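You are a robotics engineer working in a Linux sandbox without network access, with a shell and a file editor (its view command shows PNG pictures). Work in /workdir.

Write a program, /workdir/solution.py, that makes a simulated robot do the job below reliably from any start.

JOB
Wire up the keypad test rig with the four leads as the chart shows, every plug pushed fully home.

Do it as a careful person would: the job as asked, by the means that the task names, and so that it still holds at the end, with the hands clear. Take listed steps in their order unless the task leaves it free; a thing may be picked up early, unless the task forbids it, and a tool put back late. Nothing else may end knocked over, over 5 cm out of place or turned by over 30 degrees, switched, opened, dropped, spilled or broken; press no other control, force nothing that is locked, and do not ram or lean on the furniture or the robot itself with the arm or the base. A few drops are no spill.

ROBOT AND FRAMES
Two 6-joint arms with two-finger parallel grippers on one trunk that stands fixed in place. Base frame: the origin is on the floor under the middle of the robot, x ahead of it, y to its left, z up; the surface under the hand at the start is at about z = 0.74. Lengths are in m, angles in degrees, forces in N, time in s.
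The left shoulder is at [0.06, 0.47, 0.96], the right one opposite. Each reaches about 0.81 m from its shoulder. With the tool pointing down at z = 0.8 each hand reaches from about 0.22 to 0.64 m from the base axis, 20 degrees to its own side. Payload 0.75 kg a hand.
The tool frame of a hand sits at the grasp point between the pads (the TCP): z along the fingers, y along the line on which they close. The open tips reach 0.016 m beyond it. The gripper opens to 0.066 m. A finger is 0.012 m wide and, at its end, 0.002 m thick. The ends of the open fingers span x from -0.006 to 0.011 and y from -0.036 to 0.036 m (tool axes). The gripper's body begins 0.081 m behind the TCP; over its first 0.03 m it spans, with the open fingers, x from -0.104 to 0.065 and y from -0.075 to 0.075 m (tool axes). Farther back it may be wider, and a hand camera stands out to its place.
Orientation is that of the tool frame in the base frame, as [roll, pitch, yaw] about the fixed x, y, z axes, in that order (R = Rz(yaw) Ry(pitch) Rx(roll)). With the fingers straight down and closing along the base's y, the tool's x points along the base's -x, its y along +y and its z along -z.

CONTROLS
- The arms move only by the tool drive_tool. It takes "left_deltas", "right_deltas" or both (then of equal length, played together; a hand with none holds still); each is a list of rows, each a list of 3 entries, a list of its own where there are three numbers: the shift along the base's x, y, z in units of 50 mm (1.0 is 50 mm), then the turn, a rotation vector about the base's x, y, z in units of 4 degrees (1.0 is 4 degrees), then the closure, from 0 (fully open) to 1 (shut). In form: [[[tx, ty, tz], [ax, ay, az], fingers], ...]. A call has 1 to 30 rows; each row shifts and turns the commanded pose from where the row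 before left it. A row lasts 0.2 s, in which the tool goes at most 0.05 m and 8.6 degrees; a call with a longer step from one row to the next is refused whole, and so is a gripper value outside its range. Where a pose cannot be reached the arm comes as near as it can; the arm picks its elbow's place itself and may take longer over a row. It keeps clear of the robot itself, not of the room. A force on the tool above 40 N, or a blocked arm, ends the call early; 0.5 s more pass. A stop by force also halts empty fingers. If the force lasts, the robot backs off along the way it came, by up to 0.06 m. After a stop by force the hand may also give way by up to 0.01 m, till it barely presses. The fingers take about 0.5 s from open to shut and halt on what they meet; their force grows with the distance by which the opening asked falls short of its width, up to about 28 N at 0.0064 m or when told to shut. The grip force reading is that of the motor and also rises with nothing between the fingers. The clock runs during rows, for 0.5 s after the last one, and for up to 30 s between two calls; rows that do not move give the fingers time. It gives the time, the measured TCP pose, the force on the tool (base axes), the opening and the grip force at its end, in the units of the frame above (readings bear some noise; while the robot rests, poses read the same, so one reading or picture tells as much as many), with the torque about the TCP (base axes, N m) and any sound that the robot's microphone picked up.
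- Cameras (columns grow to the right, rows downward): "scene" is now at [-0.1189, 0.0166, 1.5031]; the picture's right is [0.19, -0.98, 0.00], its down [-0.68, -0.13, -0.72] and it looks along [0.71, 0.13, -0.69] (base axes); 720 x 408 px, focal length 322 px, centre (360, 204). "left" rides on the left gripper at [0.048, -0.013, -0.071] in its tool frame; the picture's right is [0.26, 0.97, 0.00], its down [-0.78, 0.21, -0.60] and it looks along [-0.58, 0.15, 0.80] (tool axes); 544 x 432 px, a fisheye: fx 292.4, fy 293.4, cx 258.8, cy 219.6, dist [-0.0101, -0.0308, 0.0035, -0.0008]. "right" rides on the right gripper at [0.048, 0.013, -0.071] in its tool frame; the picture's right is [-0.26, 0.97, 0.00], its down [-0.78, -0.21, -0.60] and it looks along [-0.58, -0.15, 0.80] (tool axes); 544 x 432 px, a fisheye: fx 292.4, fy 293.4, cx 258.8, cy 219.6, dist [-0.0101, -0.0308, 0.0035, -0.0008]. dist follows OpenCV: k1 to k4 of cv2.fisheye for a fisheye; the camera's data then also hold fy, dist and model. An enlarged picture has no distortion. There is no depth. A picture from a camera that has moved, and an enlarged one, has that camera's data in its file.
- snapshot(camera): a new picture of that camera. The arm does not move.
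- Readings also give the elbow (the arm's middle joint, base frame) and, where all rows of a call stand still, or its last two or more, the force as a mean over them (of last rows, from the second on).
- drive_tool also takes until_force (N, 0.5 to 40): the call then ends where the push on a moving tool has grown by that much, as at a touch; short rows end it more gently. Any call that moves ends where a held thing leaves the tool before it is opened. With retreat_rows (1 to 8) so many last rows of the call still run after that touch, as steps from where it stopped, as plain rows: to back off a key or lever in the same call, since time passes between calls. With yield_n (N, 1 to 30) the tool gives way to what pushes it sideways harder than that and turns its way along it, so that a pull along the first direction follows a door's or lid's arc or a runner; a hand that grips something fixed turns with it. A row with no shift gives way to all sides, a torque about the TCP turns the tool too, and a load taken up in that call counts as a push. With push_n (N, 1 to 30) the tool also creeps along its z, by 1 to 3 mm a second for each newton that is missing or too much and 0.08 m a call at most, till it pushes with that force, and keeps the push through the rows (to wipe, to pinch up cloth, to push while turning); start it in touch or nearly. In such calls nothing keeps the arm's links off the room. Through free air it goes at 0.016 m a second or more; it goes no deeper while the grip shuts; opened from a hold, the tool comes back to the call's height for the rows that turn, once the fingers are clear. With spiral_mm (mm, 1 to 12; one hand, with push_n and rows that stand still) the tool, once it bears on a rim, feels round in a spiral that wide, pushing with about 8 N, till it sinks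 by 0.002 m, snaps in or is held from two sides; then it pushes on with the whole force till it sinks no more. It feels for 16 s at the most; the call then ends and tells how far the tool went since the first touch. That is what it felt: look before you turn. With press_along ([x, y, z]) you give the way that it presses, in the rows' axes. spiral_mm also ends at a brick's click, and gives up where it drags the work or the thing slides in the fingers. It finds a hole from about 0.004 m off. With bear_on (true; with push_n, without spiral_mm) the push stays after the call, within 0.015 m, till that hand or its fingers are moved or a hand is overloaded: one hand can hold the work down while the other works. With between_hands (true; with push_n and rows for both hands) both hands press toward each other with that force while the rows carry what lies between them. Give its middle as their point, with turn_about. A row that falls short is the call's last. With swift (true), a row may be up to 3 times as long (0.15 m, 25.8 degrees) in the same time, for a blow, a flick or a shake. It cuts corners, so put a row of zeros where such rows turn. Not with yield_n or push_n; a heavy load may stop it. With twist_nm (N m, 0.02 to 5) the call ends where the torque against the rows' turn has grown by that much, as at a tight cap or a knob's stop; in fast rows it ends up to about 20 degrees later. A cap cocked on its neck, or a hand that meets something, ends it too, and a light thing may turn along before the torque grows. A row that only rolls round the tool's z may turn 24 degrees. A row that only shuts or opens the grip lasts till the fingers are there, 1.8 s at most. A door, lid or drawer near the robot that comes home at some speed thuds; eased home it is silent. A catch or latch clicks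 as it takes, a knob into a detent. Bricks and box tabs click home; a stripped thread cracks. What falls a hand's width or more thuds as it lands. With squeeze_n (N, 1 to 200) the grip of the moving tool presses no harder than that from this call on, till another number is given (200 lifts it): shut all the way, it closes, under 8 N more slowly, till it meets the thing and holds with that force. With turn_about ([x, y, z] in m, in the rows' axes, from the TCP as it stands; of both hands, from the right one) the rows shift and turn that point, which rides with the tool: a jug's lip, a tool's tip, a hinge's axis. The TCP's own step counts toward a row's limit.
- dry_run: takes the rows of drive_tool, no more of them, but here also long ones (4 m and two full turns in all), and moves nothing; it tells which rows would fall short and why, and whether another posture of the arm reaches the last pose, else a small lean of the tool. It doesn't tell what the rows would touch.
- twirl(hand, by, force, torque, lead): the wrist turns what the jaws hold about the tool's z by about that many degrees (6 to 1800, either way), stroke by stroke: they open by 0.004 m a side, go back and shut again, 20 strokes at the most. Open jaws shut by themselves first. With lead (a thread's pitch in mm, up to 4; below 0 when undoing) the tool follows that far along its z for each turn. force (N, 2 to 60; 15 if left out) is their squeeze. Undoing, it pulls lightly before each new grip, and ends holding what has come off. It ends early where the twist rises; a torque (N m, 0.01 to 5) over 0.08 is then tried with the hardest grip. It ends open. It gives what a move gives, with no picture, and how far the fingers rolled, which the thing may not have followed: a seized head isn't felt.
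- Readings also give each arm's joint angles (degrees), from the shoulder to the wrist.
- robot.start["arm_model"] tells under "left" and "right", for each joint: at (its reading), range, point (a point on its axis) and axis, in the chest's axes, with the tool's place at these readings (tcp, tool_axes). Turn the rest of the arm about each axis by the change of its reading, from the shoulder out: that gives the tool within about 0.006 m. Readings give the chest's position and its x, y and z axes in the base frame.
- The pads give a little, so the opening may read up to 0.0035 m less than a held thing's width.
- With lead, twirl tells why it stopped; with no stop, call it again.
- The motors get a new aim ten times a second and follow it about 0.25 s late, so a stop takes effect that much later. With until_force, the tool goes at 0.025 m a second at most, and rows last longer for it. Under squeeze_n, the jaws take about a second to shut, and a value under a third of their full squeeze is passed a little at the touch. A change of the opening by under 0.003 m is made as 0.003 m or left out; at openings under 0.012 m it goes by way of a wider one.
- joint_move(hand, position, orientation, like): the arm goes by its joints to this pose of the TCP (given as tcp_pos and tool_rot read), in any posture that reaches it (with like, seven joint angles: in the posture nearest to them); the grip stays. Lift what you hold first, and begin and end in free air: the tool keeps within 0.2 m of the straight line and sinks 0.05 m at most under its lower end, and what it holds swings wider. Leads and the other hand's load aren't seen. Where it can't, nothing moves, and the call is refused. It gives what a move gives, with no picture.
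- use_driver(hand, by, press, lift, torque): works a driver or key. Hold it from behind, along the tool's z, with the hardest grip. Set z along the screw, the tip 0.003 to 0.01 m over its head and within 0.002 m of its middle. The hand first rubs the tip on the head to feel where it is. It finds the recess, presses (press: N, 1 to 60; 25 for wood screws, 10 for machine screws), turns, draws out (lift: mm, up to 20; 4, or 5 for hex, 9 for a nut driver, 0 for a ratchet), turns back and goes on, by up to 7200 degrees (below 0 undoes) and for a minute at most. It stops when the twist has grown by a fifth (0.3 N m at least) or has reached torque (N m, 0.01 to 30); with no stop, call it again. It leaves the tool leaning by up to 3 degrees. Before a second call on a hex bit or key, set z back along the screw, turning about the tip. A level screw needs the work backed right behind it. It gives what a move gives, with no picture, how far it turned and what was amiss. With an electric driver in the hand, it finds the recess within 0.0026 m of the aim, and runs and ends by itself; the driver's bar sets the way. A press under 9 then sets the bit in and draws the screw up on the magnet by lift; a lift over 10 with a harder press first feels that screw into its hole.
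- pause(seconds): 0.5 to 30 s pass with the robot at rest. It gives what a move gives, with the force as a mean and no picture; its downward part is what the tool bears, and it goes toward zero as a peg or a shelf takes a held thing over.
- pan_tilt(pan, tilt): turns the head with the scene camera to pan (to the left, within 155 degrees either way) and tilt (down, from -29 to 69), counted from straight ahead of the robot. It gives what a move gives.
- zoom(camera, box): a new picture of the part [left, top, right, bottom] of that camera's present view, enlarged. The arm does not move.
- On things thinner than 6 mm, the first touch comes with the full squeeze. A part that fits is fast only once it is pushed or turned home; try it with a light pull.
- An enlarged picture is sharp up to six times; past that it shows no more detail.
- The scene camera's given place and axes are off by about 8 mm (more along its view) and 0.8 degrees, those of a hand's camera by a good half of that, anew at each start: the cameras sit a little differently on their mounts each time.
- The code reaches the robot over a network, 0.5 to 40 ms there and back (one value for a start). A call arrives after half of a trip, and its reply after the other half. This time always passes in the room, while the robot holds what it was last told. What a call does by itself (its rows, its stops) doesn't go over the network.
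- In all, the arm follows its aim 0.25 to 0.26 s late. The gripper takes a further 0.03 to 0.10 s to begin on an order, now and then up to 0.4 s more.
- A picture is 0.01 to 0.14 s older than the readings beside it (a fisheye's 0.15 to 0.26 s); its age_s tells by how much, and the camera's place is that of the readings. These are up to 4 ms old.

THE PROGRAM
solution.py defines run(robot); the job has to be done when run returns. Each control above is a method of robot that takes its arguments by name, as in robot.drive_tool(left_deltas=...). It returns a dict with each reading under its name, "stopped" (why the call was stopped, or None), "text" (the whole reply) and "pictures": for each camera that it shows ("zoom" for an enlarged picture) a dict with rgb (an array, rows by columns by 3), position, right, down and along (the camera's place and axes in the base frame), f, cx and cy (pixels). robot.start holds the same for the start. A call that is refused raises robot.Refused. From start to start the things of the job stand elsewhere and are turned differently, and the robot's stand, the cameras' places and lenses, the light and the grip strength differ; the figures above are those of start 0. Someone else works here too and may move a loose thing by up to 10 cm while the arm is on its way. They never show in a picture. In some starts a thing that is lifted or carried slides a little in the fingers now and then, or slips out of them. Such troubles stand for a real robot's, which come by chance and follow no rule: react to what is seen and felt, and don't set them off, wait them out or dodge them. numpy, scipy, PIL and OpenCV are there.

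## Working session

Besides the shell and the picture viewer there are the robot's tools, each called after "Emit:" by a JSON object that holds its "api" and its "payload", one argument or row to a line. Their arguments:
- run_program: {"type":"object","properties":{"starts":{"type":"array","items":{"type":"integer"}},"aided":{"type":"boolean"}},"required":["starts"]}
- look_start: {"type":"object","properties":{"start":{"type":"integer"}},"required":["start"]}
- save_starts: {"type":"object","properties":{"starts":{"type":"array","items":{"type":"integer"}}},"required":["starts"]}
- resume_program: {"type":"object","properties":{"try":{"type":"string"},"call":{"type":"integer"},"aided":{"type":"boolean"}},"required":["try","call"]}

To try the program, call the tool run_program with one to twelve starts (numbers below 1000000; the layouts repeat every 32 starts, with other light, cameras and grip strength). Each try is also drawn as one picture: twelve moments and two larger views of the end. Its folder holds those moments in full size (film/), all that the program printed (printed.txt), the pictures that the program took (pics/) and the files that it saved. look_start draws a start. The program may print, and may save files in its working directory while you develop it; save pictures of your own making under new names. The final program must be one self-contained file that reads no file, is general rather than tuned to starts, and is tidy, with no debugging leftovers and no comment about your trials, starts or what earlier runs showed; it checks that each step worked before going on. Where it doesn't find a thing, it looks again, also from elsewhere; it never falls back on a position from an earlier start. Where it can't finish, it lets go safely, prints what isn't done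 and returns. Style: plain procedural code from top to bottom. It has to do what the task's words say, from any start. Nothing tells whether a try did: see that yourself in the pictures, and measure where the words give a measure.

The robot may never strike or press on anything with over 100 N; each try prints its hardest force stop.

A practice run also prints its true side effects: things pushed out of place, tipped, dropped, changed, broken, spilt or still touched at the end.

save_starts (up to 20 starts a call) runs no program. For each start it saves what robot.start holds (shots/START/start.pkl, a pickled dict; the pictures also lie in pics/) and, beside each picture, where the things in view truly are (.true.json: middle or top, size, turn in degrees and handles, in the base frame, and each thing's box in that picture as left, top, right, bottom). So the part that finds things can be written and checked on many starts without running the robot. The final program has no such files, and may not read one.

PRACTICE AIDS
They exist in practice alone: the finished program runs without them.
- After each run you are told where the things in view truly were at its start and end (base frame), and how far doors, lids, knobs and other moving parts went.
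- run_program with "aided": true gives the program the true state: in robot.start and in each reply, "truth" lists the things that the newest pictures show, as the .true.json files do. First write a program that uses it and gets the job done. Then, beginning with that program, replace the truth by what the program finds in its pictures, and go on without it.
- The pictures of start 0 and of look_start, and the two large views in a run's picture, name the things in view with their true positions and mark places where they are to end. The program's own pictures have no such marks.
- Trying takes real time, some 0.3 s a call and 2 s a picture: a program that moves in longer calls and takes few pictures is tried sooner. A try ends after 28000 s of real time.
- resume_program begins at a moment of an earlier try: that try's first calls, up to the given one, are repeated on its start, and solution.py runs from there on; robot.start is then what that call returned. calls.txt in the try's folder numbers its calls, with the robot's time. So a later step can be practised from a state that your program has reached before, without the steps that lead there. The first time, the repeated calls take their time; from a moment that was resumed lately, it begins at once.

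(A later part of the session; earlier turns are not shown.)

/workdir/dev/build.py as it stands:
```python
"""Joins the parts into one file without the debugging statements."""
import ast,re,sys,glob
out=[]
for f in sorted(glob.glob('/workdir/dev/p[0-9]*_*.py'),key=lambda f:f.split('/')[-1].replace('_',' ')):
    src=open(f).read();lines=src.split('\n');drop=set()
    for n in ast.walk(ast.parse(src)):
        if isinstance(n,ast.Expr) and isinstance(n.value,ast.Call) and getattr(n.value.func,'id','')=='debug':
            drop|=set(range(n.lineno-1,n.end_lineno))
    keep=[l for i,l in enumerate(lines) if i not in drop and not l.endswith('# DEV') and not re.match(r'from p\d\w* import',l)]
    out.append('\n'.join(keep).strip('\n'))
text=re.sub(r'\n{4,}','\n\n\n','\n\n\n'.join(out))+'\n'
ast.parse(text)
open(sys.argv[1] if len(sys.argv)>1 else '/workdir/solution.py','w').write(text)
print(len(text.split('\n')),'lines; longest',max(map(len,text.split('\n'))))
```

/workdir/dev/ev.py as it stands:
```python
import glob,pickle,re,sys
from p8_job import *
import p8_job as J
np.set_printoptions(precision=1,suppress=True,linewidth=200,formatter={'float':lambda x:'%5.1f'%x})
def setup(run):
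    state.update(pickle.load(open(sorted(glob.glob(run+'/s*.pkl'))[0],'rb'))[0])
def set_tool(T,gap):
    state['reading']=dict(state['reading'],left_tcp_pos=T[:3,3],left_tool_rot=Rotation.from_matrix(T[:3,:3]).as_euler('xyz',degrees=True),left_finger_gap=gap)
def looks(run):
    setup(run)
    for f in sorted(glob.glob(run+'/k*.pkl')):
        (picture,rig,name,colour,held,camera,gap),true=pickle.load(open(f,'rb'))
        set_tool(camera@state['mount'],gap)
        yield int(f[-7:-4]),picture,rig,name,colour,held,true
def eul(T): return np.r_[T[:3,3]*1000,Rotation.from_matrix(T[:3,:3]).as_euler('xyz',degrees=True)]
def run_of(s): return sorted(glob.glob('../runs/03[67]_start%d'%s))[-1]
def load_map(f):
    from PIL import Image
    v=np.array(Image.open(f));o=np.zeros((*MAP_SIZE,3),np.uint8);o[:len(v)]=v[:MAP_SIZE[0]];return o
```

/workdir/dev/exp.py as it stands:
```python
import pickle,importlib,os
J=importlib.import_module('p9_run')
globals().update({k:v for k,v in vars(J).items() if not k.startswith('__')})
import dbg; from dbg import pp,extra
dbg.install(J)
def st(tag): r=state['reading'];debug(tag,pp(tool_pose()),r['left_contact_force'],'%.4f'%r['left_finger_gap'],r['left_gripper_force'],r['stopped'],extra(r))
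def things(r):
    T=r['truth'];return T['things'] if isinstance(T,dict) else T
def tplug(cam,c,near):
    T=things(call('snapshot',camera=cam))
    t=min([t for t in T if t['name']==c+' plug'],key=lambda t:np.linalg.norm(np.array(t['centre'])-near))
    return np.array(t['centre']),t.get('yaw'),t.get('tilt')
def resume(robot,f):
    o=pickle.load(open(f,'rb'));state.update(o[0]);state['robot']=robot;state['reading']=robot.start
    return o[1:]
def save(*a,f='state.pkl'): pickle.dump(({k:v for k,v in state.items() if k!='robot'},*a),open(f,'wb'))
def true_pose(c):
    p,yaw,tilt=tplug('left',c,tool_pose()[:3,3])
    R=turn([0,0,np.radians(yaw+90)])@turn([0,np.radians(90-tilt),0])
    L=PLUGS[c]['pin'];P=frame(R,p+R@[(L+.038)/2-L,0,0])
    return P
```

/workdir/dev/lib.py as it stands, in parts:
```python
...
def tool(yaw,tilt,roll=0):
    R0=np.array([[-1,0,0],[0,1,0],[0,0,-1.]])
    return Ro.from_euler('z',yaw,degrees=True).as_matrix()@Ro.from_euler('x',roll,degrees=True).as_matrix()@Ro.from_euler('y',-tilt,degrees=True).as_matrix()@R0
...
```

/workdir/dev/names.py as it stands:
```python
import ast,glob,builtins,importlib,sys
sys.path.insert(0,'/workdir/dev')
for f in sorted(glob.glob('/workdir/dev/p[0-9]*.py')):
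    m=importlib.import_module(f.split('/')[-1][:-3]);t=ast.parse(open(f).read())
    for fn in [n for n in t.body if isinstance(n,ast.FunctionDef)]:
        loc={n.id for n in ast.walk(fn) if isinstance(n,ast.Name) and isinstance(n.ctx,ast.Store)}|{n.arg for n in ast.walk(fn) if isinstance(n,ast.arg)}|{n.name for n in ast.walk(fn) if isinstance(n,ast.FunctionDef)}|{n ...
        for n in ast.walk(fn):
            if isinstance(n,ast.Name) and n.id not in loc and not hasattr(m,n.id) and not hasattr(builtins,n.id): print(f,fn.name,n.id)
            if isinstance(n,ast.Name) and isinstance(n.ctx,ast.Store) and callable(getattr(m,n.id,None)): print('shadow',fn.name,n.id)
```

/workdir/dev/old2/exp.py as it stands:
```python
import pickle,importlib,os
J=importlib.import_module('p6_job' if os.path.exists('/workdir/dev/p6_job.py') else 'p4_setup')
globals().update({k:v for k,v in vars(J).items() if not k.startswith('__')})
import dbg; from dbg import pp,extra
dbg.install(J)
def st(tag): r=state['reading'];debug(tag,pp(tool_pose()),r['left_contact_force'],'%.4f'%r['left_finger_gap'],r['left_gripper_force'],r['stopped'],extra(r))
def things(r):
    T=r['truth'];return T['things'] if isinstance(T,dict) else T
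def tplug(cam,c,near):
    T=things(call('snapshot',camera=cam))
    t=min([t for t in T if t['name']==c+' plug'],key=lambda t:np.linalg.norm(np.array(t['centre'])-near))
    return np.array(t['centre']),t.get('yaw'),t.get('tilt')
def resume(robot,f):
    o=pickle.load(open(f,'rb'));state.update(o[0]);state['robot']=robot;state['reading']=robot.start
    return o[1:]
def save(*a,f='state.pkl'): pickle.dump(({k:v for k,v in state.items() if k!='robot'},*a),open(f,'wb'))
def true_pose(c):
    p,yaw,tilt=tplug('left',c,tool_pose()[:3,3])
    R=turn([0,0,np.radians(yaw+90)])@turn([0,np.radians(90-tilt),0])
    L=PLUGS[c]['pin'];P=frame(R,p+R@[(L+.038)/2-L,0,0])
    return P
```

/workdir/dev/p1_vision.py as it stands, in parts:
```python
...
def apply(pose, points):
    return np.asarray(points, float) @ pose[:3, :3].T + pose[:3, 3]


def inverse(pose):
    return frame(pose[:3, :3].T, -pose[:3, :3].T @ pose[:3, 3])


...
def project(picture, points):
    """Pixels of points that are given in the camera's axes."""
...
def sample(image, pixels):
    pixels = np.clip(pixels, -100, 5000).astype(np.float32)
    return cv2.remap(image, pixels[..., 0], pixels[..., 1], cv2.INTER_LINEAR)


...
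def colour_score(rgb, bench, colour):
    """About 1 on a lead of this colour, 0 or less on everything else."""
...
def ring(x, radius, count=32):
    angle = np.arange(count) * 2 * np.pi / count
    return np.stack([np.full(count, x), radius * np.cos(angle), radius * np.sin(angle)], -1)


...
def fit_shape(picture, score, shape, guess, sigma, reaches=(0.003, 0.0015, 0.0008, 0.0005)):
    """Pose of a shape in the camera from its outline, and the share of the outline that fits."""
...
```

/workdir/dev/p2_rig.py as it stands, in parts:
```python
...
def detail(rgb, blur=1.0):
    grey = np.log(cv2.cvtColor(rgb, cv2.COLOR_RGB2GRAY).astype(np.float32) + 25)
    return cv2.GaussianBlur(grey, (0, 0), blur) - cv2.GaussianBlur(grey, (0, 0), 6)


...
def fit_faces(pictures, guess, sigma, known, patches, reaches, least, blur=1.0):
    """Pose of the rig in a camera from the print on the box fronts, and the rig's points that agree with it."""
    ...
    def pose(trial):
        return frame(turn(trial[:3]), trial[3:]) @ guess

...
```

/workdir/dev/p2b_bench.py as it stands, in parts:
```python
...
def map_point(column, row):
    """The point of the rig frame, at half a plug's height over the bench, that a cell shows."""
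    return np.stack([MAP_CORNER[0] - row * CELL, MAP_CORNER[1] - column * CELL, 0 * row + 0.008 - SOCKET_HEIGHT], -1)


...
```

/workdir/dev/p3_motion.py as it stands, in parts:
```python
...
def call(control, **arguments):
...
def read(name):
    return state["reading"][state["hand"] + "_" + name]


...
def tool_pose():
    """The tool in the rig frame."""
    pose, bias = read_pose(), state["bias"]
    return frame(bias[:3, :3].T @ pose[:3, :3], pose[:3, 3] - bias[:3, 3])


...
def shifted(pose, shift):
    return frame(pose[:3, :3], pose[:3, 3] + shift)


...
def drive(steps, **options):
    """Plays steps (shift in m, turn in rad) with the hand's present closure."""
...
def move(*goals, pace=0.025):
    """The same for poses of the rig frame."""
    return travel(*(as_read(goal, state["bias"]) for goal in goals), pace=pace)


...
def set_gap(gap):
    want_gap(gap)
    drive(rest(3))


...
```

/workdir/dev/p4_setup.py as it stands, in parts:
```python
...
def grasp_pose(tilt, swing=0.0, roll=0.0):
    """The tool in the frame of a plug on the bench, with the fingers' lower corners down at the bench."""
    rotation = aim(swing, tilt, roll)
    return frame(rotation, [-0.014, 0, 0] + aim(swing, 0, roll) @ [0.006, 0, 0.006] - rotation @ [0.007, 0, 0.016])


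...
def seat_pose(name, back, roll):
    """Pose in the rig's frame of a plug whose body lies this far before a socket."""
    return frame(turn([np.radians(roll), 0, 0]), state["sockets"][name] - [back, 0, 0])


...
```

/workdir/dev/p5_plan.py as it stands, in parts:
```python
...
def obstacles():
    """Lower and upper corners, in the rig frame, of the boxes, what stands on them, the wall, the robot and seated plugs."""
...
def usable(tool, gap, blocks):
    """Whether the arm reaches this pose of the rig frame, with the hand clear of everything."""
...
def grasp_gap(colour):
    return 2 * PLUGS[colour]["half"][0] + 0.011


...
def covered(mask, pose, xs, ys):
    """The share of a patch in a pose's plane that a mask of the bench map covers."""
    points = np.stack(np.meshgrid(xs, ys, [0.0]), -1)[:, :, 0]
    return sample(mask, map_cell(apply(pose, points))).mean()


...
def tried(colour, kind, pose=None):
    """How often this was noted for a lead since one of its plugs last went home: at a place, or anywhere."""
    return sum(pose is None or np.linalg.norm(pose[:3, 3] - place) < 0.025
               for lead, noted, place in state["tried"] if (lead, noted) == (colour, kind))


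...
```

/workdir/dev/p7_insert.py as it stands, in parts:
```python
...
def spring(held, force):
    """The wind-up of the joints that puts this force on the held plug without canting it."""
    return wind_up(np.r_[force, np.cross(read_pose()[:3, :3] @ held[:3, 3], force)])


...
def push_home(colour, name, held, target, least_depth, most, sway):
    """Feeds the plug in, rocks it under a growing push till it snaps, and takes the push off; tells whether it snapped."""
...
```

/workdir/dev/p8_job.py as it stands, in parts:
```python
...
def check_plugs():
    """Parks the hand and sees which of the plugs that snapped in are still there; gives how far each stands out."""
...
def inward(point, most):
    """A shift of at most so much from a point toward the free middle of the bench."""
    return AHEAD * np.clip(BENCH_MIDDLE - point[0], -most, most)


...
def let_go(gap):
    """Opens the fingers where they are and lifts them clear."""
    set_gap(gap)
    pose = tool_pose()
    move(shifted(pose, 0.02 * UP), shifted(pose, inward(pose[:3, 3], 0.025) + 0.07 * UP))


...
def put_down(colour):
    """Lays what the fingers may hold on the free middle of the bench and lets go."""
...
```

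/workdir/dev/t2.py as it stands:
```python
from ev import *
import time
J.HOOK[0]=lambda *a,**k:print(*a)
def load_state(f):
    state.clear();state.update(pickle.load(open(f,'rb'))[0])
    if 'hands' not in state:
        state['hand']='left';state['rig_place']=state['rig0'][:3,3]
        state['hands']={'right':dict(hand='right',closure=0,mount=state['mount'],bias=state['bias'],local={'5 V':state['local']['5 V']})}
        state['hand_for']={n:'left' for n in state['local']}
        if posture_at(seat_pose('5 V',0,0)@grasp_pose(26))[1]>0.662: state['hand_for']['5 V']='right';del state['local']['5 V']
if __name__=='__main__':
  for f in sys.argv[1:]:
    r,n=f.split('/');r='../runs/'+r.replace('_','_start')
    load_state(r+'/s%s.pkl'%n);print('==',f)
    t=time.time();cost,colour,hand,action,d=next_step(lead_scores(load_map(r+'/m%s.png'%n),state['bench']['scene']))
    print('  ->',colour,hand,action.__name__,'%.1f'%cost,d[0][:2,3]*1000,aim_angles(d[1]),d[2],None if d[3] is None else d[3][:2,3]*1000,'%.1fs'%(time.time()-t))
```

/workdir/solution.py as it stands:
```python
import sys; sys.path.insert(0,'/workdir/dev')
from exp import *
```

```bash
cd /workdir/dev; mkdir -p old11; cp p*.py old11/; python build.py /tmp/built.py; sed -n 1,225p /tmp/built.py
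```

```text
1593 lines; longest 133
import functools
import itertools

import cv2
import numpy as np
from scipy.optimize import least_squares
from scipy.spatial.transform import Rotation
from scipy.stats import theilslopes

TABLE_Z = 0.74
UP = np.array([0.0, 0.0, 1.0])
# Log chroma (red-green, blue-yellow) of each lead against the bench top.
HUES = {"red": (0.78, -0.34), "yellow": (0.11, -0.95), "green": (-0.56, 0.04), "blue": (-0.52, 0.96)}
# Plug frame: origin in the front of the body, x toward the tip, y across, z up.
PLUGS = {
    "red": dict(flat=False, half=(0.006, 0.006), pin=0.010, cable=0.32, sway=(0, 0.4), play=0.0007),
    "green": dict(flat=False, half=(0.006, 0.006), pin=0.014, cable=0.43, sway=(1, 1), play=0.0004),
    "yellow": dict(flat=True, half=(0.008, 0.0065), pin=0.013, cable=0.43, sway=(1, 1), play=0.00085),
    "blue": dict(flat=True, half=(0.008, 0.0065), pin=0.013, cable=0.5, sway=(1, 1), play=0.00085),
}
BODY, SLEEVE = 0.028, 0.010


def turn(vector):
    return Rotation.from_rotvec(vector).as_matrix()


def turn_vector(matrix):
    return Rotation.from_matrix(matrix).as_rotvec()


def frame(rotation, origin):
    pose = np.eye(4)
    pose[:3, :3], pose[:3, 3] = rotation, origin
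    return pose


def apply(pose, points):
    return np.asarray(points, float) @ pose[:3, :3].T + pose[:3, 3]


def inverse(pose):
    return frame(pose[:3, :3].T, -pose[:3, :3].T @ pose[:3, 3])


def nudged(pose, step):
    """The pose turned by step[:3] and shifted by step[3:] in its own axes."""
    return pose @ frame(turn(step[:3]), step[3:])


def camera_pose(picture):
    axes = np.column_stack([picture["right"], picture["down"], picture["along"]])
    u, _, vt = np.linalg.svd(axes)
    return frame(u @ vt, picture["position"])


def project(picture, points):
    """Pixels of points that are given in the camera's axes."""
    points = np.asarray(points, float)
    x, y, z = points[..., 0], points[..., 1], points[..., 2]
    if picture.get("model") == "fisheye":
        side = np.maximum(np.hypot(x, y), 1e-9)
        angle = np.arctan2(side, z)
        scale = angle * np.polyval([*picture["dist"][::-1], 1.0], np.minimum(angle, 1.3) ** 2) / side
    else:
        scale = 1.0 / np.maximum(z, 1e-4)
    return np.stack([picture["cx"] - 0.5 + picture["f"] * x * scale,
                     picture["cy"] - 0.5 + picture.get("fy", picture["f"]) * y * scale], -1)


def sample(image, pixels):
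    pixels = np.clip(pixels, -100, 5000).astype(np.float32)
    return cv2.remap(image, pixels[..., 0], pixels[..., 1], cv2.INTER_LINEAR)


def chroma(rgb, bench):
    level = np.log((np.asarray(rgb, np.float32) + 8) / (np.float32(bench) + 8))
    return np.stack([level[..., 0] - level[..., 1], level[..., 2] - (level[..., 0] + level[..., 1]) / 2], -1)


def colour_score(rgb, bench, colour):
    """About 1 on a lead of this colour, 0 or less on everything else."""
    hue = np.float32(HUES[colour])
    seen = chroma(rgb, bench)
    along = seen @ hue / (hue @ hue)
    across = np.abs(seen @ np.float32([hue[1], -hue[0]])) / (hue @ hue)
    return np.clip(along - 1.5 * np.maximum(across - 0.15 * np.maximum(along, 0) - 0.08, 0), 0, 1)


def pixel_ray(picture, u, v):
    """Direction of a pixel of an undistorted picture, in the camera's axes."""
    ray = np.array([(u + 0.5 - picture["cx"]) / picture["f"], (v + 0.5 - picture["cy"]) / picture["f"], 1.0])
    return ray / np.linalg.norm(ray)


def ring(x, radius, count=32):
    angle = np.arange(count) * 2 * np.pi / count
    return np.stack([np.full(count, x), radius * np.cos(angle), radius * np.sin(angle)], -1)


def plug_shape(colour):
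    """Convex parts of a plug: those whose outline counts (body, sleeve) and those that hide it (cable)."""
    half = PLUGS[colour]["half"]
    if PLUGS[colour]["flat"]:
        rounding = 0.0016
        ball = np.array([[x, y, z] for x in range(3) for y in range(3) for z in range(3) if x + y + z], float)
        corner = np.array([BODY / 2, *half]) + rounding * (ball / np.linalg.norm(ball, axis=1, keepdims=True) - 1)
        body = np.vstack([corner * [a, b, c] for a in (-1, 1) for b in (-1, 1) for c in (-1, 1)]) - [BODY / 2, 0, 0]
    else:
        body = np.vstack([ring(0, half[0] - 0.0002), ring(-0.0002, half[0]),
                          ring(0.0005 - BODY, half[0]), ring(-BODY, half[0] - 0.0005)])
    end = -BODY - SLEEVE
    return [body, np.vstack([ring(-BODY, 0.00385), ring(end, 0.003)])], [np.vstack([ring(end, 0.0024), ring(end - 0.01, 0.004)])]


FINGER = np.array([-0.00295, 0.00707, 0.00168, -0.342, 0.193, 0.095, 0.461])


def finger_slice(gap, side, back):
    front, rear, thick, to_front, to_rear, to_inner, to_outer = FINGER
    return [[x, side * (gap / 2 + y), 0.016 - back] for x in (front + to_front * back, rear + to_rear * back)
            for y in (to_inner * back, thick + to_outer * back)]


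def finger_shape(gap):
    """Convex parts of the fingers in the tool frame: their ends, and what lies behind these."""
    return [[np.array(finger_slice(gap, side, a) + finger_slice(gap, side, b)) for side in (-1, 1)]
            for a, b in ((0.0, 0.025), (0.022, 0.068))]


def outline(picture, shape, pose, spacing):
    """Points of a shape that lie on its outline in the picture, and the outward normals there."""
    parts = shape[0] + shape[1]
    pixels = [project(picture, apply(pose, part)).astype(np.float32) for part in parts]
    hulls = [cv2.convexHull(p, returnPoints=False).ravel() for p in pixels]
    points, normals = [], []
    for k in range(len(shape[0])):
        corners, flat = parts[k][hulls[k]], pixels[k][hulls[k]]
        edges = np.roll(flat, -1, 0) - flat
        lengths = np.linalg.norm(edges, axis=1) + 1e-6
        ends = np.cumsum(lengths)
        for s in np.arange(0, min(ends[-1], 600 * spacing), spacing):
            i = np.searchsorted(ends, s)
            share = 1 - (ends[i] - s) / lengths[i]
            at = tuple(float(v) for v in flat[i] + share * edges[i])
            if all(cv2.pointPolygonTest(pixels[j][hulls[j]], at, True) < -spacing / 2
                   for j in range(len(parts)) if j != k):
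                points.append(corners[i] + share * (corners[(i + 1) % len(corners)] - corners[i]))
                normals.append(np.array([edges[i][1], -edges[i][0]]) / lengths[i])
    return np.reshape(points, (-1, 3)), np.reshape(normals, (-1, 2))


def find_edges(rgb, score, pixels, normals, reach):
    """Along each normal, where the score drops; and whether it does so clearly."""
    steps = np.arange(-reach - 4, reach + 5)
    lines = pixels[:, None] + steps[None, :, None] * normals[:, None]
    drop = cv2.filter2D(sample(score, lines), -1, np.float32([[1, 1, 1, 1, 0, -1, -1, -1, -1]]) / 4)
    best = (drop[:, 4:-4] * (1 - 0.3 * np.abs(steps[4:-4]) / reach)).argmax(1) + 4
    change = np.linalg.norm(np.gradient(sample(rgb, lines), axis=1), axis=2)
    weight = change ** 3 * (np.abs(np.arange(len(steps)) - best[:, None]) <= 3) + 1e-9
    found = pixels + ((weight * steps).sum(1) / weight.sum(1))[:, None] * normals
    inside = (found > 4).all(1) & (found < np.array(rgb.shape[1::-1]) - 5).all(1)
    return found, (drop[np.arange(len(pixels)), best] > 0.25) & inside


def fit_shape(picture, score, shape, guess, sigma, reaches=(0.003, 0.0015, 0.0008, 0.0005)):
    """Pose of a shape in the camera from its outline, and the share of the outline that fits."""
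    rgb = cv2.GaussianBlur(picture["rgb"].astype(np.float32), (0, 0), 0.8)
    score = cv2.GaussianBlur(score, (0, 0), 0.8)
    step, share = np.zeros(6), 0.0
    per_metre = picture["f"] / np.linalg.norm(guess[:3, 3])
    for reach in reaches:
        pose = nudged(guess, step)
        points, normals = outline(picture, shape, pose, max(2.0, 0.0005 * per_metre))
        if len(points) < 12:
            return guess, 0.0
        found, clear = find_edges(rgb, score, project(picture, apply(pose, points)), normals,
                                  max(2, int(reach * per_metre)))
        if clear.sum() < 10:
            return guess, 0.0

        def miss(trial):
            return ((project(picture, apply(nudged(guess, trial), points)) - found) * normals).sum(1)[clear] / per_metre

        soft = max(reach / 4, 0.00012)

        def costs(trial):
            misses = miss(trial) / soft
            return np.r_[np.sign(misses) * np.sqrt(np.log1p(misses ** 2)) * soft / 0.0003, trial / sigma]

        step = least_squares(costs, step, x_scale=[0.05] * 3 + [0.001] * 3).x
        share = (np.abs(miss(step)) < max(0.0004, 1.2 / per_metre)).sum() / len(points)
    return nudged(guess, step), share


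def silhouette(picture, parts, pose):
    mask = np.zeros(picture["rgb"].shape[:2], np.uint8)
    for part in parts:
        hull = cv2.convexHull(np.clip(project(picture, apply(pose, part)), -2000, 3000).astype(np.float32))
        cv2.fillConvexPoly(mask, np.round(hull).astype(np.int32), 1)
    return mask


def spot_shape(picture, score, shape, guess):
    """The guess swung about the camera to where the score shows the shape best, and how well it does."""
    filled, hidden = [silhouette(picture, parts, guess)[::2, ::2] for parts in shape]
    if filled.sum() < 20:
        return guess, 0.0
    margin = max(2, int(0.0015 * picture["f"] / np.linalg.norm(guess[:3, 3])))
    around = cv2.dilate(filled, cv2.getStructuringElement(cv2.MORPH_ELLIPSE, (2 * margin + 1,) * 2)) > (filled | hidden)
    x, y, w, h = cv2.boundingRect(filled | around)
    kernel = (filled / filled.sum() - 0.7 * around / around.sum())[y:y + h, x:x + w].astype(np.float32)
    match = cv2.filter2D(np.clip(score[::2, ::2] / 0.6, 0, 1), -1, kernel, borderType=cv2.BORDER_CONSTANT)
    _, best, _, at = cv2.minMaxLoc(match)
    swing = np.cross(pixel_ray(picture, 2 * (x + w // 2), 2 * (y + h // 2)), pixel_ray(picture, 2 * at[0], 2 * at[1]))
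    return frame(guess[:3, :3], turn(swing) @ guess[:3, 3]), best


# Rig frame: origin on the fixture's front, midway along its row of sockets; x into the boxes, z up.
SOCKET_HEIGHT = 0.045
SOCKETS = {"A": 0.328, "B": 0.276, "C": 0.224, "TRIG": 0.172, "ROWS": 0.078, "COLS": 0.026,
           "START": -0.026, "LAMP": -0.078, "5 V": -0.169, "12 V": -0.221}
SOCKET_RADIUS = {"TRIG": 0.0022, "START": 0.0022, "LAMP": 0.0034, "5 V": 0.0034, "12 V": 0.0034}
# Middle, width, top, paint, ink, and the print (text, left, right, top, bottom in mm from the middle).
BOXES = [
```

```bash
cd /workdir/dev; sed -n 45,180p p2_rig.py; awk 'length>125{print FILENAME":"FNR": "length}' /tmp/built.py | wc -l; python -m pyflakes /tmp/built.py 2>&1 | head
```

```text
    grey = np.log(cv2.cvtColor(rgb, cv2.COLOR_RGB2GRAY).astype(np.float32) + 25)
    return cv2.GaussianBlur(grey, (0, 0), blur) - cv2.GaussianBlur(grey, (0, 0), 6)


def sketch_faces():
    """A drawing of the three box fronts, and the patches (column, row, half width, half height) with print."""
    fine = 4
    image = np.full((FACE_SIZE[0] * fine, FACE_SIZE[1] * fine, 3), (120, 115, 98), np.uint8)
    patches = []

    def at(y, z):
        return tuple(int(v) for v in np.round((texel(y, z) + 0.5) * fine))

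    for middle, width, lid, paint, ink, words in BOXES:
        cv2.rectangle(image, at(middle + width / 2, lid), at(middle - width / 2, -SOCKET_HEIGHT), paint, -1)
        for text, left, right, top, bottom in words:
            (u0, v0), (u1, v1) = at(middle - left / 1000, top / 1000), at(middle - right / 1000, bottom / 1000)
            glyphs = np.zeros((160, 700), np.uint8) if text else np.ones((1, 1), np.uint8)
            if text:
                cv2.putText(glyphs, text, (20, 120), cv2.FONT_HERSHEY_SIMPLEX, 4, 1, 15)
            x, y, w, h = cv2.boundingRect(glyphs)
            image[v0:v1, u0:u1][cv2.resize(glyphs[y:y + h, x:x + w], (u1 - u0, v1 - v0)) > 0] = ink
            patches.append(np.array([u0 + u1, v0 + v1, u1 - u0 + 8 * fine, v1 - v0 + 8 * fine]) // (2 * fine))
    for name, y in SOCKETS.items():
        for rim, paint in ((0.0007, (150, 150, 145)), (0.0, (35, 33, 28))):
            if name in SOCKET_RADIUS:
                cv2.circle(image, at(y, 0), round((SOCKET_RADIUS[name] + rim) / TEXEL * fine), paint, -1)
            else:
                cv2.rectangle(image, at(y + 0.0064 + rim, 0.0044 + rim), at(y - 0.0064 - rim, -0.0044 - rim), paint, -1)
        patches.append(np.array([*np.round(texel(y, 0)), *((12, 12) if name in SOCKET_RADIUS else (19, 15))], int))
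    return cv2.resize(image, FACE_SIZE[::-1], interpolation=cv2.INTER_AREA), np.array(patches)


def likeness(seen, known, patch, reach):
    """How well a patch of the known face fits the seen one, for each shift up to reach texels."""
    u, v, w, h = patch
    window = cv2.getRectSubPix(seen, (int(2 * (w + reach) + 1), int(2 * (h + reach) + 1)), (float(u), float(v)))
    window = window + np.random.default_rng(0).normal(0, 0.002, window.shape).astype(np.float32)
    return cv2.matchTemplate(window, known[v - h:v + h + 1, u - w:u + w + 1], cv2.TM_CCOEFF_NORMED)


def peak(scores):
    """Height of the highest point and its offset from the middle; height 0 if it lies on the border."""
    _, best, _, (u, v) = cv2.minMaxLoc(scores)
    if not (0 < u < scores.shape[1] - 1 and 0 < v < scores.shape[0] - 1):
        return 0.0, np.zeros(2)
    fraction = [0.5 * (a - b) / min(a - 2 * best + b, -1e-9)
                for a, b in ((scores[v, u - 1], scores[v, u + 1]), (scores[v - 1, u], scores[v + 1, u]))]
    return best, np.array([u, v]) + fraction - (np.array(scores.shape[::-1]) - 1) / 2


def match_face(picture, rig, known, patches, reach, least, blur):
    """Points of the rig that the picture shows, with their pixels."""
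    height, width = picture["rgb"].shape[:2]
    pixels = project(picture, apply(rig, face_point(patches[:, :2])))
    patches = patches[((pixels > 0) & (pixels < [width, height])).all(1)]
    seen = detail(face_view(picture, rig), blur)
    maps = [likeness(seen, known, patch, reach) for patch in patches]
    if reach > 20 and maps:
        votes = sum(cv2.dilate(np.maximum(m - 0.5, 0) ** 2, np.ones((7, 7))) for m in maps)
        u, v = cv2.minMaxLoc(cv2.GaussianBlur(votes, (0, 0), 3))[3]
        near = np.hypot(*(np.mgrid[:2 * reach + 1, :2 * reach + 1] - np.array([v, u])[:, None, None])) < 12
        maps = [m - np.float32(0.5) * ~near for m in maps]
    peaks = [peak(m) for m in maps]
    found = [(patch[:2], patch[:2] + shift) for patch, (best, shift) in zip(patches, peaks) if best > least]
    found = np.reshape(found, (-1, 2, 2))
    return face_point(found[:, 0]), project(picture, apply(rig, face_point(found[:, 1])))


def fit_faces(pictures, guess, sigma, known, patches, reaches, least, blur=1.0):
    """Pose of the rig in a camera from the print on the box fronts, and the rig's points that agree with it."""
    step = np.zeros(6)

    def pose(trial):
        return frame(turn(trial[:3]), trial[3:]) @ guess

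    for reach in reaches:
        matches = [match_face(picture, pose(step), known, patches, reach, least, blur) for picture in pictures]
        points = np.vstack([m[0] for m in matches])
        if len(points) < 3:
            return guess, points[:0]

        def miss(trial):
            return np.vstack([(project(picture, apply(pose(trial), p)) - pixels) / picture["f"]
                              * np.linalg.norm(apply(guess, p), axis=1, keepdims=True)
                              for picture, (p, pixels) in zip(pictures, matches)])

        soft = 0.0002 + 0.00004 * reach

        def costs(trial):
            misses = miss(trial).ravel() / soft
            return np.r_[np.sign(misses) * np.sqrt(np.log1p(misses ** 2)) * 1.5, trial / sigma]

        step = least_squares(costs, step, x_scale=[0.02] * 3 + [0.002] * 3).x
    return pose(step), points[np.linalg.norm(miss(step), axis=1) < 0.0008]


def spot_rig(picture, sketch):
    """Rough place of the rig in the base frame from a wide picture, and how well it fits."""
    (u0, v0), (u1, v1) = texel(0.375, 0.08).astype(int), texel(-0.265, -0.05).astype(int)
    shrink = 6
    drawing = cv2.resize(sketch[v0:v1, u0:u1], None, fx=1 / shrink, fy=1 / shrink, interpolation=cv2.INTER_AREA)
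    camera = camera_pose(picture)
    best, place = 0.0, None
    for x in np.arange(0.34, 0.72, 0.02):
        rows, columns = np.mgrid[-12:drawing.shape[0] + 12, :480] * TEXEL * shrink
        top = TABLE_Z + SOCKET_HEIGHT + face_point([u0, v0])[2]
        plane = np.stack([np.full(rows.shape, x), 0.8 - columns, top - rows], -1)
        view = sample(picture["rgb"], project(picture, apply(inverse(camera), plane)))
        _, score, _, (u, v) = cv2.minMaxLoc(cv2.matchTemplate(view, drawing, cv2.TM_CCOEFF_NORMED))
        if score > best:
            ray = plane[v, u] - face_point([u0, v0]) - camera[:3, 3]
            best, place = score, camera[:3, 3] + ray * (TABLE_Z + SOCKET_HEIGHT - camera[2, 3]) / ray[2]
    return place, best


def chart_wiring(picture, rig):
    """The two sockets that the chart joins with each colour, or None if it can't be read."""
    rows, columns = np.mgrid[-200:100, -300:300] * 0.001
    plane = np.stack([0.28 - 0.26 * rows, 0.04 - columns, 0.21 - 0.97 * rows], -1)
    view = sample(picture["rgb"], project(picture, apply(rig, plane)))
    paper = np.percentile(view[200:260, 200:400].reshape(-1, 3), 70, axis=0) * [1.02, 1.0, 0.88]
    blue = (colour_score(view, paper, "blue") > 0.4).astype(np.uint8)
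    blue = cv2.morphologyEx(cv2.morphologyEx(blue, cv2.MORPH_CLOSE, np.ones((5, 5))), cv2.MORPH_OPEN, np.ones((9, 9)))
    count, _, stats, _ = cv2.connectedComponentsWithStats(blue)
    if count < 2:
        return None
    x, y, w, h, _ = stats[1 + stats[1:, 4].argmax()]
    wiring = {colour: [] for colour in HUES}
    for name, dot in zip(SOCKETS, CHART_DOTS):
        stub = cv2.getRectSubPix(view, (21, 9), (float(x + w * (0.5 + dot)), float(y + h + 0.06 * w)))
        scores = {colour: np.median(colour_score(stub, paper, colour).max(1)) for colour in HUES}
        colour = max(scores, key=scores.get)
        if scores[colour] > 0.4 and PLUGS[colour]["flat"] != (name in SOCKET_RADIUS):
            wiring[colour].append(name)
    return wiring if all(len(ends) == 2 for ends in wiring.values()) else None
11
python3.13: No module named pyflakes
```

```bash
cd /workdir/dev; awk 'length>120{print FNR": "$0}' /tmp/built.py; python - <<'E'
import ast,collections
src=open('/tmp/built.py').read();t=ast.parse(src)
loads=collections.Counter(n.id for n in ast.walk(t) if isinstance(n,ast.Name) and isinstance(n.ctx,ast.Load))
for n in t.body:
    names=[n.name] if isinstance(n,ast.FunctionDef) else [x.id for x in ast.walk(n) if isinstance(x,ast.Name) and isinstance(x.ctx,ast.Store)] if isinstance(n,ast.Assign) else [a.asname or a.name for a in n.names]
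    for x in names:
        if not loads[x]: print('unused global',x)
for fn in [n for n in t.body if isinstance(n,ast.FunctionDef)]:
    L={n.id for n in ast.walk(fn) if isinstance(n,ast.Name) and isinstance(n.ctx,ast.Load)}
    S={n.id for n in ast.walk(fn) if isinstance(n,ast.Name) and isinstance(n.ctx,ast.Store)}|{a.arg for a in ast.walk(fn) if isinstance(a,ast.arg)}
    for x in S-L-{'_'}: print('unused',fn.name,x)
import re
print(collections.Counter(re.findall(r'state\["(\w+)"\]',src)))
E
grep -n "debug\|DEV\|HOOK" /tmp/built.py
```

```text
113:     return [body, np.vstack([ring(-BODY, 0.00385), ring(end, 0.003)])], [np.vstack([ring(end, 0.0024), ring(end - 0.01, 0.004)])]
455:     lead[crossing] = cv2.morphologyEx(lead, cv2.MORPH_CLOSE, cv2.getStructuringElement(cv2.MORPH_ELLIPSE, (13, 13)))[crossing]
512:     """What the arm reads when the tool is at a pose of the rig frame; bias holds the turn and the shift between them."""
602:         rows += [[(step[:3] / parts / 0.05).tolist(), (np.degrees(step[3:]) / parts / 4).tolist(), state["closure"]]] * parts
643:     return call("zoom", camera=camera, box=np.r_[middle - extent, middle + extent].round(1).tolist())["pictures"]["zoom"]
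693:         seen, points = fit_faces(pictures, guess, np.full(6, 0.03), detail(sketch, 1.6), patches, (40, 12, 5, 4), 0.5, 1.6)
712:         state["bench"]["scene"] = np.median(sample(wide["rgb"], project(wide, apply(seen, floor[:, :, 0]))), axis=(0, 1))
752:     """Looks at a socket with the empty hand, from afar and from near, to learn the bias of the arm's readings just there."""
758:         pose, points = fit_faces([picture], guess, np.array([0.05] * 3 + [0.02] * 3), detail(state["face"]), state["marks"],
834:     """Lower and upper corners, in the rig frame, of the boxes, what stands on them, the wall, the robot and seated plugs."""
885:     hemmed = covered(clutter, plug, np.arange(-0.025, -0.006, 0.001), np.arange(-gap / 2 - 0.002, gap / 2 + 0.0025, 0.001))
906:             ways.append((cost + 0.8 * abs(lean) + abs(swing) + 3 * lower, level @ grasp_pose(tilt - lower, swing, lean)))
908:     return next((tool for _, tool in sorted(ways, key=lambda way: way[0]) if usable(tool, grasp_gap(colour), blocks)), None)
944:             near = np.abs(map_point(np.arange(MAP_SIZE[1]), np.zeros(MAP_SIZE[1]))[:, 1] - np.mean([SOCKETS[name] for name in ends]))
956:     """Places to take the held part of a lead, best first: how ill its plug would lie for a socket, and the lead's pose."""
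970:                + np.maximum(np.linalg.norm(wrist, axis=1) - REACH + 0.05, 0) + np.maximum(np.abs(middle[:, 1] - 0.05) - 0.37, 0)
979:     """Where to take a plug on the way to its socket so that the lead's other plug comes to lie well: cost, tool pose."""
1007:         if (covered(clutter, between, np.arange(-0.008, 0.0085, 0.001), np.linspace(-1, 1, 35) * (gap / 2 + 0.003)) < 0.005
1035:                 plans.append((cost + effort + 4 * length + 8 * tried(colour, "tug", cable), cable, grasp, gap, tools[0]))
1041:     """A clear place where the hand can lean far over with a plug and then take it leaning the other way: side, tool pose."""
1043:     for x, y, swing, side in itertools.product(np.arange(-0.2, -0.11, 0.02), np.arange(-0.04, 0.33, 0.03), (0, 25, -25), (-1, 1)):
1053:             ways.append((10 * np.linalg.norm(place - pose[:3, 3]) - 200 * room + turning / 60 + 2 * tried(colour, side), side, tool))
1059:     return [np.vstack([part, part + [0.002, 0.05 * np.sign(part[0, 1]), 0]]) for parts in finger_shape(gap) for part in parts]
1135:                       np.array([0.01, 0.02, 0.02, 0.01, 0.0003, 0.0002]), (0.005, 0.003, 0.002)) for back in (0.002, 0.008)]
1205:     """Feeds the plug in, rocks it under a growing push till it snaps, and takes the push off; tells whether it snapped."""
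1225:     return "heard: snap" in drive(np.diff([spring(held, newtons * AHEAD) for newtons in pushes], axis=0))["text"] or snapped
1283:         push_home(colour, name, inverse(tool_pose()) @ plug, np.zeros(2), 0, FIRM if out > LOOSE else 9, PLUGS[colour]["sway"][0])
1352:         move(shifted(pose, inward(pose[:3, 3], 0.012) + 0.06 * UP), shifted(tool, 0.06 * UP + 0.03 * tool[:3, 0]), pace=0.015)
1366:     for shift, half, leeway in ((away + 0.055 * UP, 0.06, 0.04), (away / 3 + 0.03 * UP, 0.04, 0.015), (0.019 * UP, 0.035, 0.01)):
1433:     score = cv2.GaussianBlur(colour_score(view, state["bench"][state["hand"]], colour), (0, 0), 1.2) - 3 * np.abs(across)
1510:             trouble = plan[0] + 4 * tried(colour, "connect", plug) + 15 * covered(fenced, plug, [-BODY, -BODY / 2], [0.0])
1527:     """The best thing to do now, as (cost, colour, hand, action, details). A begun lead goes first, then those near the boxes."""
unused global run
Counter({'hand': 21, 'bias': 17, 'sockets': 10, 'hand_for': 9, 'seated': 9, 'bench': 8, 'wiring': 8, 'mount': 7, 'local': 5, 'tried': 4, 'snapped': 4, 'hands': 3, 'reading': 3, 'closure': 3, 'lens': 3, 'rig_in_head': 3, 'robot': 2, 'face': 2, 'room': 2, 'rig_place': 1, 'marks': 1, 'empty': 1})
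```

```bash
cd /workdir/dev; cat > rep.py <<'E'
import glob
def rep(old,new):
    hits=[f for f in sorted(glob.glob('/workdir/dev/p[0-9]*_*.py')) if old in open(f).read()]
    assert len(hits)==1 and open(hits[0]).read().count(old)==1,(hits,old)
    s=open(hits[0]).read();open(hits[0],'w').write(s.replace(old,new))
E
python - <<'E'
from rep import rep
rep('''    end = -BODY - SLEEVE
    return [body, np.vstack([ring(-BODY, 0.00385), ring(end, 0.003)])], [np.vstack([ring(end, 0.0024), ring(end - 0.01, 0.004)])]''',
'''    end = -BODY - SLEEVE
    sleeve = np.vstack([ring(-BODY, 0.00385), ring(end, 0.003)])
    return [body, sleeve], [np.vstack([ring(end, 0.0024), ring(end - 0.01, 0.004)])]''')
rep('''FINGER = np.array([-0.00295, 0.00707, 0.00168, -0.342, 0.193, 0.095, 0.461])


def finger_slice(gap, side, back):
    front, rear, thick, to_front, to_rear, to_inner, to_outer = FINGER
    return [[x, side * (gap / 2 + y), 0.016 - back] for x in (front + to_front * back, rear + to_rear * back)
            for y in (to_inner * back, thick + to_outer * back)]''',
'''def finger_slice(gap, side, back):
    """The corners, in the tool frame, of a cut through a finger this far behind its end."""
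    return [[x, side * (gap / 2 + y), 0.016 - back] for x in (-0.00295 - 0.342 * back, 0.00707 + 0.193 * back)
            for y in (0.095 * back, 0.00168 + 0.461 * back)]''')
rep('''    lead[crossing] = cv2.morphologyEx(lead, cv2.MORPH_CLOSE, cv2.getStructuringElement(cv2.MORPH_ELLIPSE, (13, 13)))[crossing]''',
'''    bridged = cv2.morphologyEx(lead, cv2.MORPH_CLOSE, cv2.getStructuringElement(cv2.MORPH_ELLIPSE, (13, 13)))
    lead[crossing] = bridged[crossing]''')
rep('"""What the arm reads when the tool is at a pose of the rig frame; bias holds the turn and the shift between them."""','"""What the arm reads with the tool at a pose of the rig frame; bias holds the turn and the shift between them."""')
rep('''        rows += [[(step[:3] / parts / 0.05).tolist(), (np.degrees(step[3:]) / parts / 4).tolist(), state["closure"]]] * parts''',
'''        row = [(step[:3] / parts / 0.05).tolist(), (np.degrees(step[3:]) / parts / 4).tolist(), state["closure"]]
        rows += [row] * parts''')
rep('''    return call("zoom", camera=camera, box=np.r_[middle - extent, middle + extent].round(1).tolist())["pictures"]["zoom"]''',
'''    box = np.r_[middle - extent, middle + extent].round(1).tolist()
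    return call("zoom", camera=camera, box=box)["pictures"]["zoom"]''')
rep('''        seen, points = fit_faces(pictures, guess, np.full(6, 0.03), detail(sketch, 1.6), patches, (40, 12, 5, 4), 0.5, 1.6)''',
'''        seen, points = fit_faces(pictures, guess, np.full(6, 0.03), detail(sketch, 1.6), patches,
                                 reaches=(40, 12, 5, 4), least=0.5, blur=1.6)''')
rep('''        state["bench"]["scene"] = np.median(sample(wide["rgb"], project(wide, apply(seen, floor[:, :, 0]))), axis=(0, 1))''',
'''        bench = sample(wide["rgb"], project(wide, apply(seen, floor[:, :, 0])))
        state["bench"]["scene"] = np.median(bench, axis=(0, 1))''')
rep('"""Looks at a socket with the empty hand, from afar and from near, to learn the bias of the arm\'s readings just there."""','"""Looks at a socket with the empty hand, from afar and from near, to learn the bias of the readings just there."""')
rep('''        pose, points = fit_faces([picture], guess, np.array([0.05] * 3 + [0.02] * 3), detail(state["face"]), state["marks"],
                                 reaches, 0.7)''','''        pose, points = fit_faces([picture], guess, np.array([0.05] * 3 + [0.02] * 3), detail(state["face"]),
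                                 state["marks"], reaches, 0.7)''')
rep('"""Lower and upper corners, in the rig frame, of the boxes, what stands on them, the wall, the robot and seated plugs."""','"""Lower and upper corners, in the rig frame, of the boxes, the keypad, the wall, the robot and seated plugs."""')
rep('''    hemmed = covered(clutter, plug, np.arange(-0.025, -0.006, 0.001), np.arange(-gap / 2 - 0.002, gap / 2 + 0.0025, 0.001))''',
'''    between = np.arange(-gap / 2 - 0.002, gap / 2 + 0.0025, 0.001)
    hemmed = covered(clutter, plug, np.arange(-0.025, -0.006, 0.001), between)''')
rep('''            ways.append((cost + 0.8 * abs(lean) + abs(swing) + 3 * lower, level @ grasp_pose(tilt - lower, swing, lean)))
    blocks = obstacles()
    return next((tool for _, tool in sorted(ways, key=lambda way: way[0]) if usable(tool, grasp_gap(colour), blocks)), None)''',
'''            cost += 0.8 * abs(lean) + abs(swing) + 3 * lower
            ways.append((cost, level @ grasp_pose(tilt - lower, swing, lean)))
    ways.sort(key=lambda way: way[0])
    blocks = obstacles()
    return next((tool for _, tool in ways if usable(tool, grasp_gap(colour), blocks)), None)''')
rep('''    fenced = np.zeros(MAP_SIZE, bool)
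''','''    fenced = np.zeros(MAP_SIZE, bool)
    ys = MAP_CORNER[1] - CELL * np.arange(MAP_SIZE[1])
''')
rep('''            near = np.abs(map_point(np.arange(MAP_SIZE[1]), np.zeros(MAP_SIZE[1]))[:, 1] - np.mean([SOCKETS[name] for name in ends]))
            loop = cv2.morphologyEx(np.uint8(scores[other] > 0.3), cv2.MORPH_OPEN, np.ones((3, 3))) * (near < 0.22) > 0
''','''            near = np.abs(ys - np.mean([SOCKETS[name] for name in ends])) < 0.22
            loop = cv2.morphologyEx(np.uint8((scores[other] > 0.3) & near), cv2.MORPH_OPEN, np.ones((3, 3)))
''')
rep('"""Places to take the held part of a lead, best first: how ill its plug would lie for a socket, and the lead\'s pose."""','"""Places to take the held part of a lead, best first: how ill its plug would lie for a socket, and the pose."""')
rep('''               + np.maximum(np.linalg.norm(wrist, axis=1) - REACH + 0.05, 0) + np.maximum(np.abs(middle[:, 1] - 0.05) - 0.37, 0)
''','''               + np.maximum(np.abs(middle[:, 1] - 0.05) - 0.37, 0)
               + np.maximum(np.linalg.norm(wrist, axis=1) - REACH + 0.05, 0)
''')
rep('"""Where to take a plug on the way to its socket so that the lead\'s other plug comes to lie well: cost, tool pose."""','"""Where to take a plug on the way to its socket so that the other plug comes to lie well: cost, tool pose."""')
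rep('''        if (covered(clutter, between, np.arange(-0.008, 0.0085, 0.001), np.linspace(-1, 1, 35) * (gap / 2 + 0.003)) < 0.005
                and usable(cable @ grasp, gap, blocks)):''','''        hemmed = covered(clutter, between, np.arange(-0.008, 0.0085, 0.001), np.linspace(-1, 1, 35) * (gap / 2 + 0.003))
        if hemmed < 0.005 and usable(cable @ grasp, gap, blocks):''')
rep('''                plans.append((cost + effort + 4 * length + 8 * tried(colour, "tug", cable), cable, grasp, gap, tools[0]))''',
'''                cost += effort + 4 * length + 8 * tried(colour, "tug", cable)
                plans.append((cost, cable, grasp, gap, tools[0]))''')
rep('"""A clear place where the hand can lean far over with a plug and then take it leaning the other way: side, tool pose."""','"""A clear place to lean far over with a plug and then take it leaning the other way: side, tool pose."""')
rep('''    for x, y, swing, side in itertools.product(np.arange(-0.2, -0.11, 0.02), np.arange(-0.04, 0.33, 0.03), (0, 25, -25), (-1, 1)):''',
'''    xs, ys = np.arange(-0.2, -0.11, 0.02), np.arange(-0.04, 0.33, 0.03)
    for x, y, swing, side in itertools.product(xs, ys, (0, 25, -25), (-1, 1)):''')
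rep('''            ways.append((10 * np.linalg.norm(place - pose[:3, 3]) - 200 * room + turning / 60 + 2 * tried(colour, side), side, tool))''',
'''            cost = 10 * np.linalg.norm(place - pose[:3, 3]) - 200 * room + turning / 60 + 2 * tried(colour, side)
            ways.append((cost, side, tool))''')
rep('''    return [np.vstack([part, part + [0.002, 0.05 * np.sign(part[0, 1]), 0]]) for parts in finger_shape(gap) for part in parts]''',
'''    return [np.vstack([part, part + [0.002, 0.05 * np.sign(part[0, 1]), 0]])
            for parts in finger_shape(gap) for part in parts]''')
rep('''    fits = [fit_shape(picture, score, shape, rig @ seat_pose(name, back, 0),
                      np.array([0.01, 0.02, 0.02, 0.01, 0.0003, 0.0002]), (0.005, 0.003, 0.002)) for back in (0.002, 0.008)]''',
'''    sigma = np.array([0.01, 0.02, 0.02, 0.01, 0.0003, 0.0002])
    fits = [fit_shape(picture, score, shape, rig @ seat_pose(name, back, 0), sigma, (0.005, 0.003, 0.002))
            for back in (0.002, 0.008)]''')
rep('"""Feeds the plug in, rocks it under a growing push till it snaps, and takes the push off; tells whether it snapped."""','"""Feeds the plug in, rocks it under a growing push and takes the push off again; tells whether it snapped."""')
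rep('''    return "heard: snap" in drive(np.diff([spring(held, newtons * AHEAD) for newtons in pushes], axis=0))["text"] or snapped''',
'''    reply = drive(np.diff([spring(held, newtons * AHEAD) for newtons in pushes], axis=0))
    return snapped or "heard: snap" in reply["text"]''')
rep('''        push_home(colour, name, inverse(tool_pose()) @ plug, np.zeros(2), 0, FIRM if out > LOOSE else 9, PLUGS[colour]["sway"][0])''',
'''        most = FIRM if out > LOOSE else 9
        push_home(colour, name, inverse(tool_pose()) @ plug, np.zeros(2), 0, most, PLUGS[colour]["sway"][0])''')
rep('''        move(shifted(pose, inward(pose[:3, 3], 0.012) + 0.06 * UP), shifted(tool, 0.06 * UP + 0.03 * tool[:3, 0]), pace=0.015)''',
'''        lifted = shifted(pose, inward(pose[:3, 3], 0.012) + 0.06 * UP)
        move(lifted, shifted(tool, 0.06 * UP + 0.03 * tool[:3, 0]), pace=0.015)''')
rep('''    for shift, half, leeway in ((away + 0.055 * UP, 0.06, 0.04), (away / 3 + 0.03 * UP, 0.04, 0.015), (0.019 * UP, 0.035, 0.01)):
        if not move(shifted(tool, shift)):''','''    for aside, height, half, leeway in ((1, 0.055, 0.06, 0.04), (1 / 3, 0.03, 0.04, 0.015), (0, 0.019, 0.035, 0.01)):
        if not move(shifted(tool, aside * away + height * UP)):''')
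rep('''    score = cv2.GaussianBlur(colour_score(view, state["bench"][state["hand"]], colour), (0, 0), 1.2) - 3 * np.abs(across)''',
'''    score = colour_score(view, state["bench"][state["hand"]], colour)
    score = cv2.GaussianBlur(score, (0, 0), 1.2) - 3 * np.abs(across)''')
rep('''            trouble = plan[0] + 4 * tried(colour, "connect", plug) + 15 * covered(fenced, plug, [-BODY, -BODY / 2], [0.0])''',
'''            linking = covered(fenced, plug, [-BODY, -BODY / 2], [0.0])
            trouble = plan[0] + 4 * tried(colour, "connect", plug) + 15 * linking''')
rep('"""The best thing to do now, as (cost, colour, hand, action, details). A begun lead goes first, then those near the boxes."""','"""The best thing to do now, as (cost, colour, hand, action, details)."""')
rep('''        if plugs[colour]:
            begun''','''        if plugs[colour]:
            # First comes a lead that the others must not link with, then a begun one, then those near the boxes.
            begun''')
rep('''def put_down(colour):''','''def put_down():''')
rep('''    let_go(grasp_gap(colour) + 0.006)''','''    let_go(0.031)''')
rep('''        put_down(colour)''','''        put_down()''')
rep('''        print("Not done: the robot refused a call:", refusal)
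        set_gap(CABLE_GAP)
        return
''','''        print("Stopped, since the robot refused a call:", refusal)
        outs = {}
        with contextlib.suppress(robot.Refused):
            if state["closure"] == 1:
                put_down()
            outs = check_plugs()
''')
rep('''    for colour, ends in state["wiring"].items():
        for name in ends:
            if outs.get''','''    for colour, ends in state.get("wiring", {}).items():
        for name in ends:
            if outs.get''')
rep('''import functools
''','''"""Wires up the keypad test rig as its chart shows.

The head's camera finds the boxes, reads the chart and maps the leads on the bench. One step at a time a hand then
takes a plug to its socket and pushes it in till it snaps, or first tugs a lead by its cable to where its plug lies
free. After each step the head's camera checks all seated plugs.
"""
import contextlib
import functools
''')
E
python names.py; python build.py /tmp/built.py; awk 'length>120{print FNR": "$0}' /tmp/built.py; python t2.py 078_130/049 079_164/049; head -20 /tmp/built.py; tail -25 /tmp/built.py
```

```text
1622 lines; longest 120
== 078_130/049
  options red [(array([-128.2, 140.3]), 73)] 0 [(26.0, 'l-connect'), (11.0, 'l-tug')]
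  options green [(array([-177.6, 324.6]), 100), (array([-121.5, -173.6]), -79)] 0 [(0.2, 'l-connect'), (6.0, 'l-connect')]
  options blue [(array([-227.6, 279.7]), 91), (array([-171.4, -291.2]), -80)] 0 [(0.3, 'l-connect'), (10.0, 'l-tug')]
  -> red left tug 11.0 [-118.3 -50.2] [-180.0  22.0   0.0] 0.022 [-100.5 -118.8] 1.7s
== 079_164/049
  options green [(array([-163.0, 255.3]), 87), (array([-187.5, -247.8]), -90)] 0 [(2.4, 'l-connect'), (6.1, 'l-connect')]
  options yellow [(array([-124.7, 175.1]), 88), (array([-149.6, -326.3]), -90)] 0 [(0.4, 'l-connect'), (10.1, 'l-tug')]
  options blue [(array([-67.6, -99.7]), -57)] 0 [(28.2, 'l-connect'), (7.0, 'l-tug')]
  -> blue left tug 7.0 [-124.9 -20.3] [  0.0  22.0   0.0] 0.022 [-140.4  61.3] 1.7s
"""Wires up the keypad test rig as its chart shows.

The head's camera finds the boxes, reads the chart and maps the leads on the bench. One step at a time a hand then
takes a plug to its socket and pushes it in till it snaps, or first tugs a lead by its cable to where its plug lies
free. After each step the head's camera checks all seated plugs.
"""
import contextlib
import functools
import itertools

import cv2
import numpy as np
from scipy.optimize import least_squares
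from scipy.spatial.transform import Rotation
from scipy.stats import theilslopes

TABLE_Z = 0.74
UP = np.array([0.0, 0.0, 1.0])
# Log chroma (red-green, blue-yellow) of each lead against the bench top.
HUES = {"red": (0.78, -0.34), "yellow": (0.11, -0.95), "green": (-0.56, 0.04), "blue": (-0.52, 0.96)}
                return check_plugs()
            use_hand(hand)
            note(colour, action.__name__, details[0])
            action(colour, *details)
        outs = check_plugs()
    return outs


def run(robot):
    try:
        if not begin(robot):
            print("Not done: the boxes or the chart could not be made out, so nothing is wired.")
            return
        outs = wire_up()
    except robot.Refused as refusal:
        print("Stopped, since the robot refused a call:", refusal)
        outs = {}
        with contextlib.suppress(robot.Refused):
            if state["closure"] == 1:
                put_down()
            outs = check_plugs()
    for colour, ends in state.get("wiring", {}).items():
        for name in ends:
            if outs.get(name, np.inf) > LOOSE:
                print(f"Not done: the {colour} lead is not home in {name}.")
```

```bash
cd /workdir/dev; python build.py; cp /workdir/solution.py built_080.txt
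```

```text
1622 lines; longest 120
```

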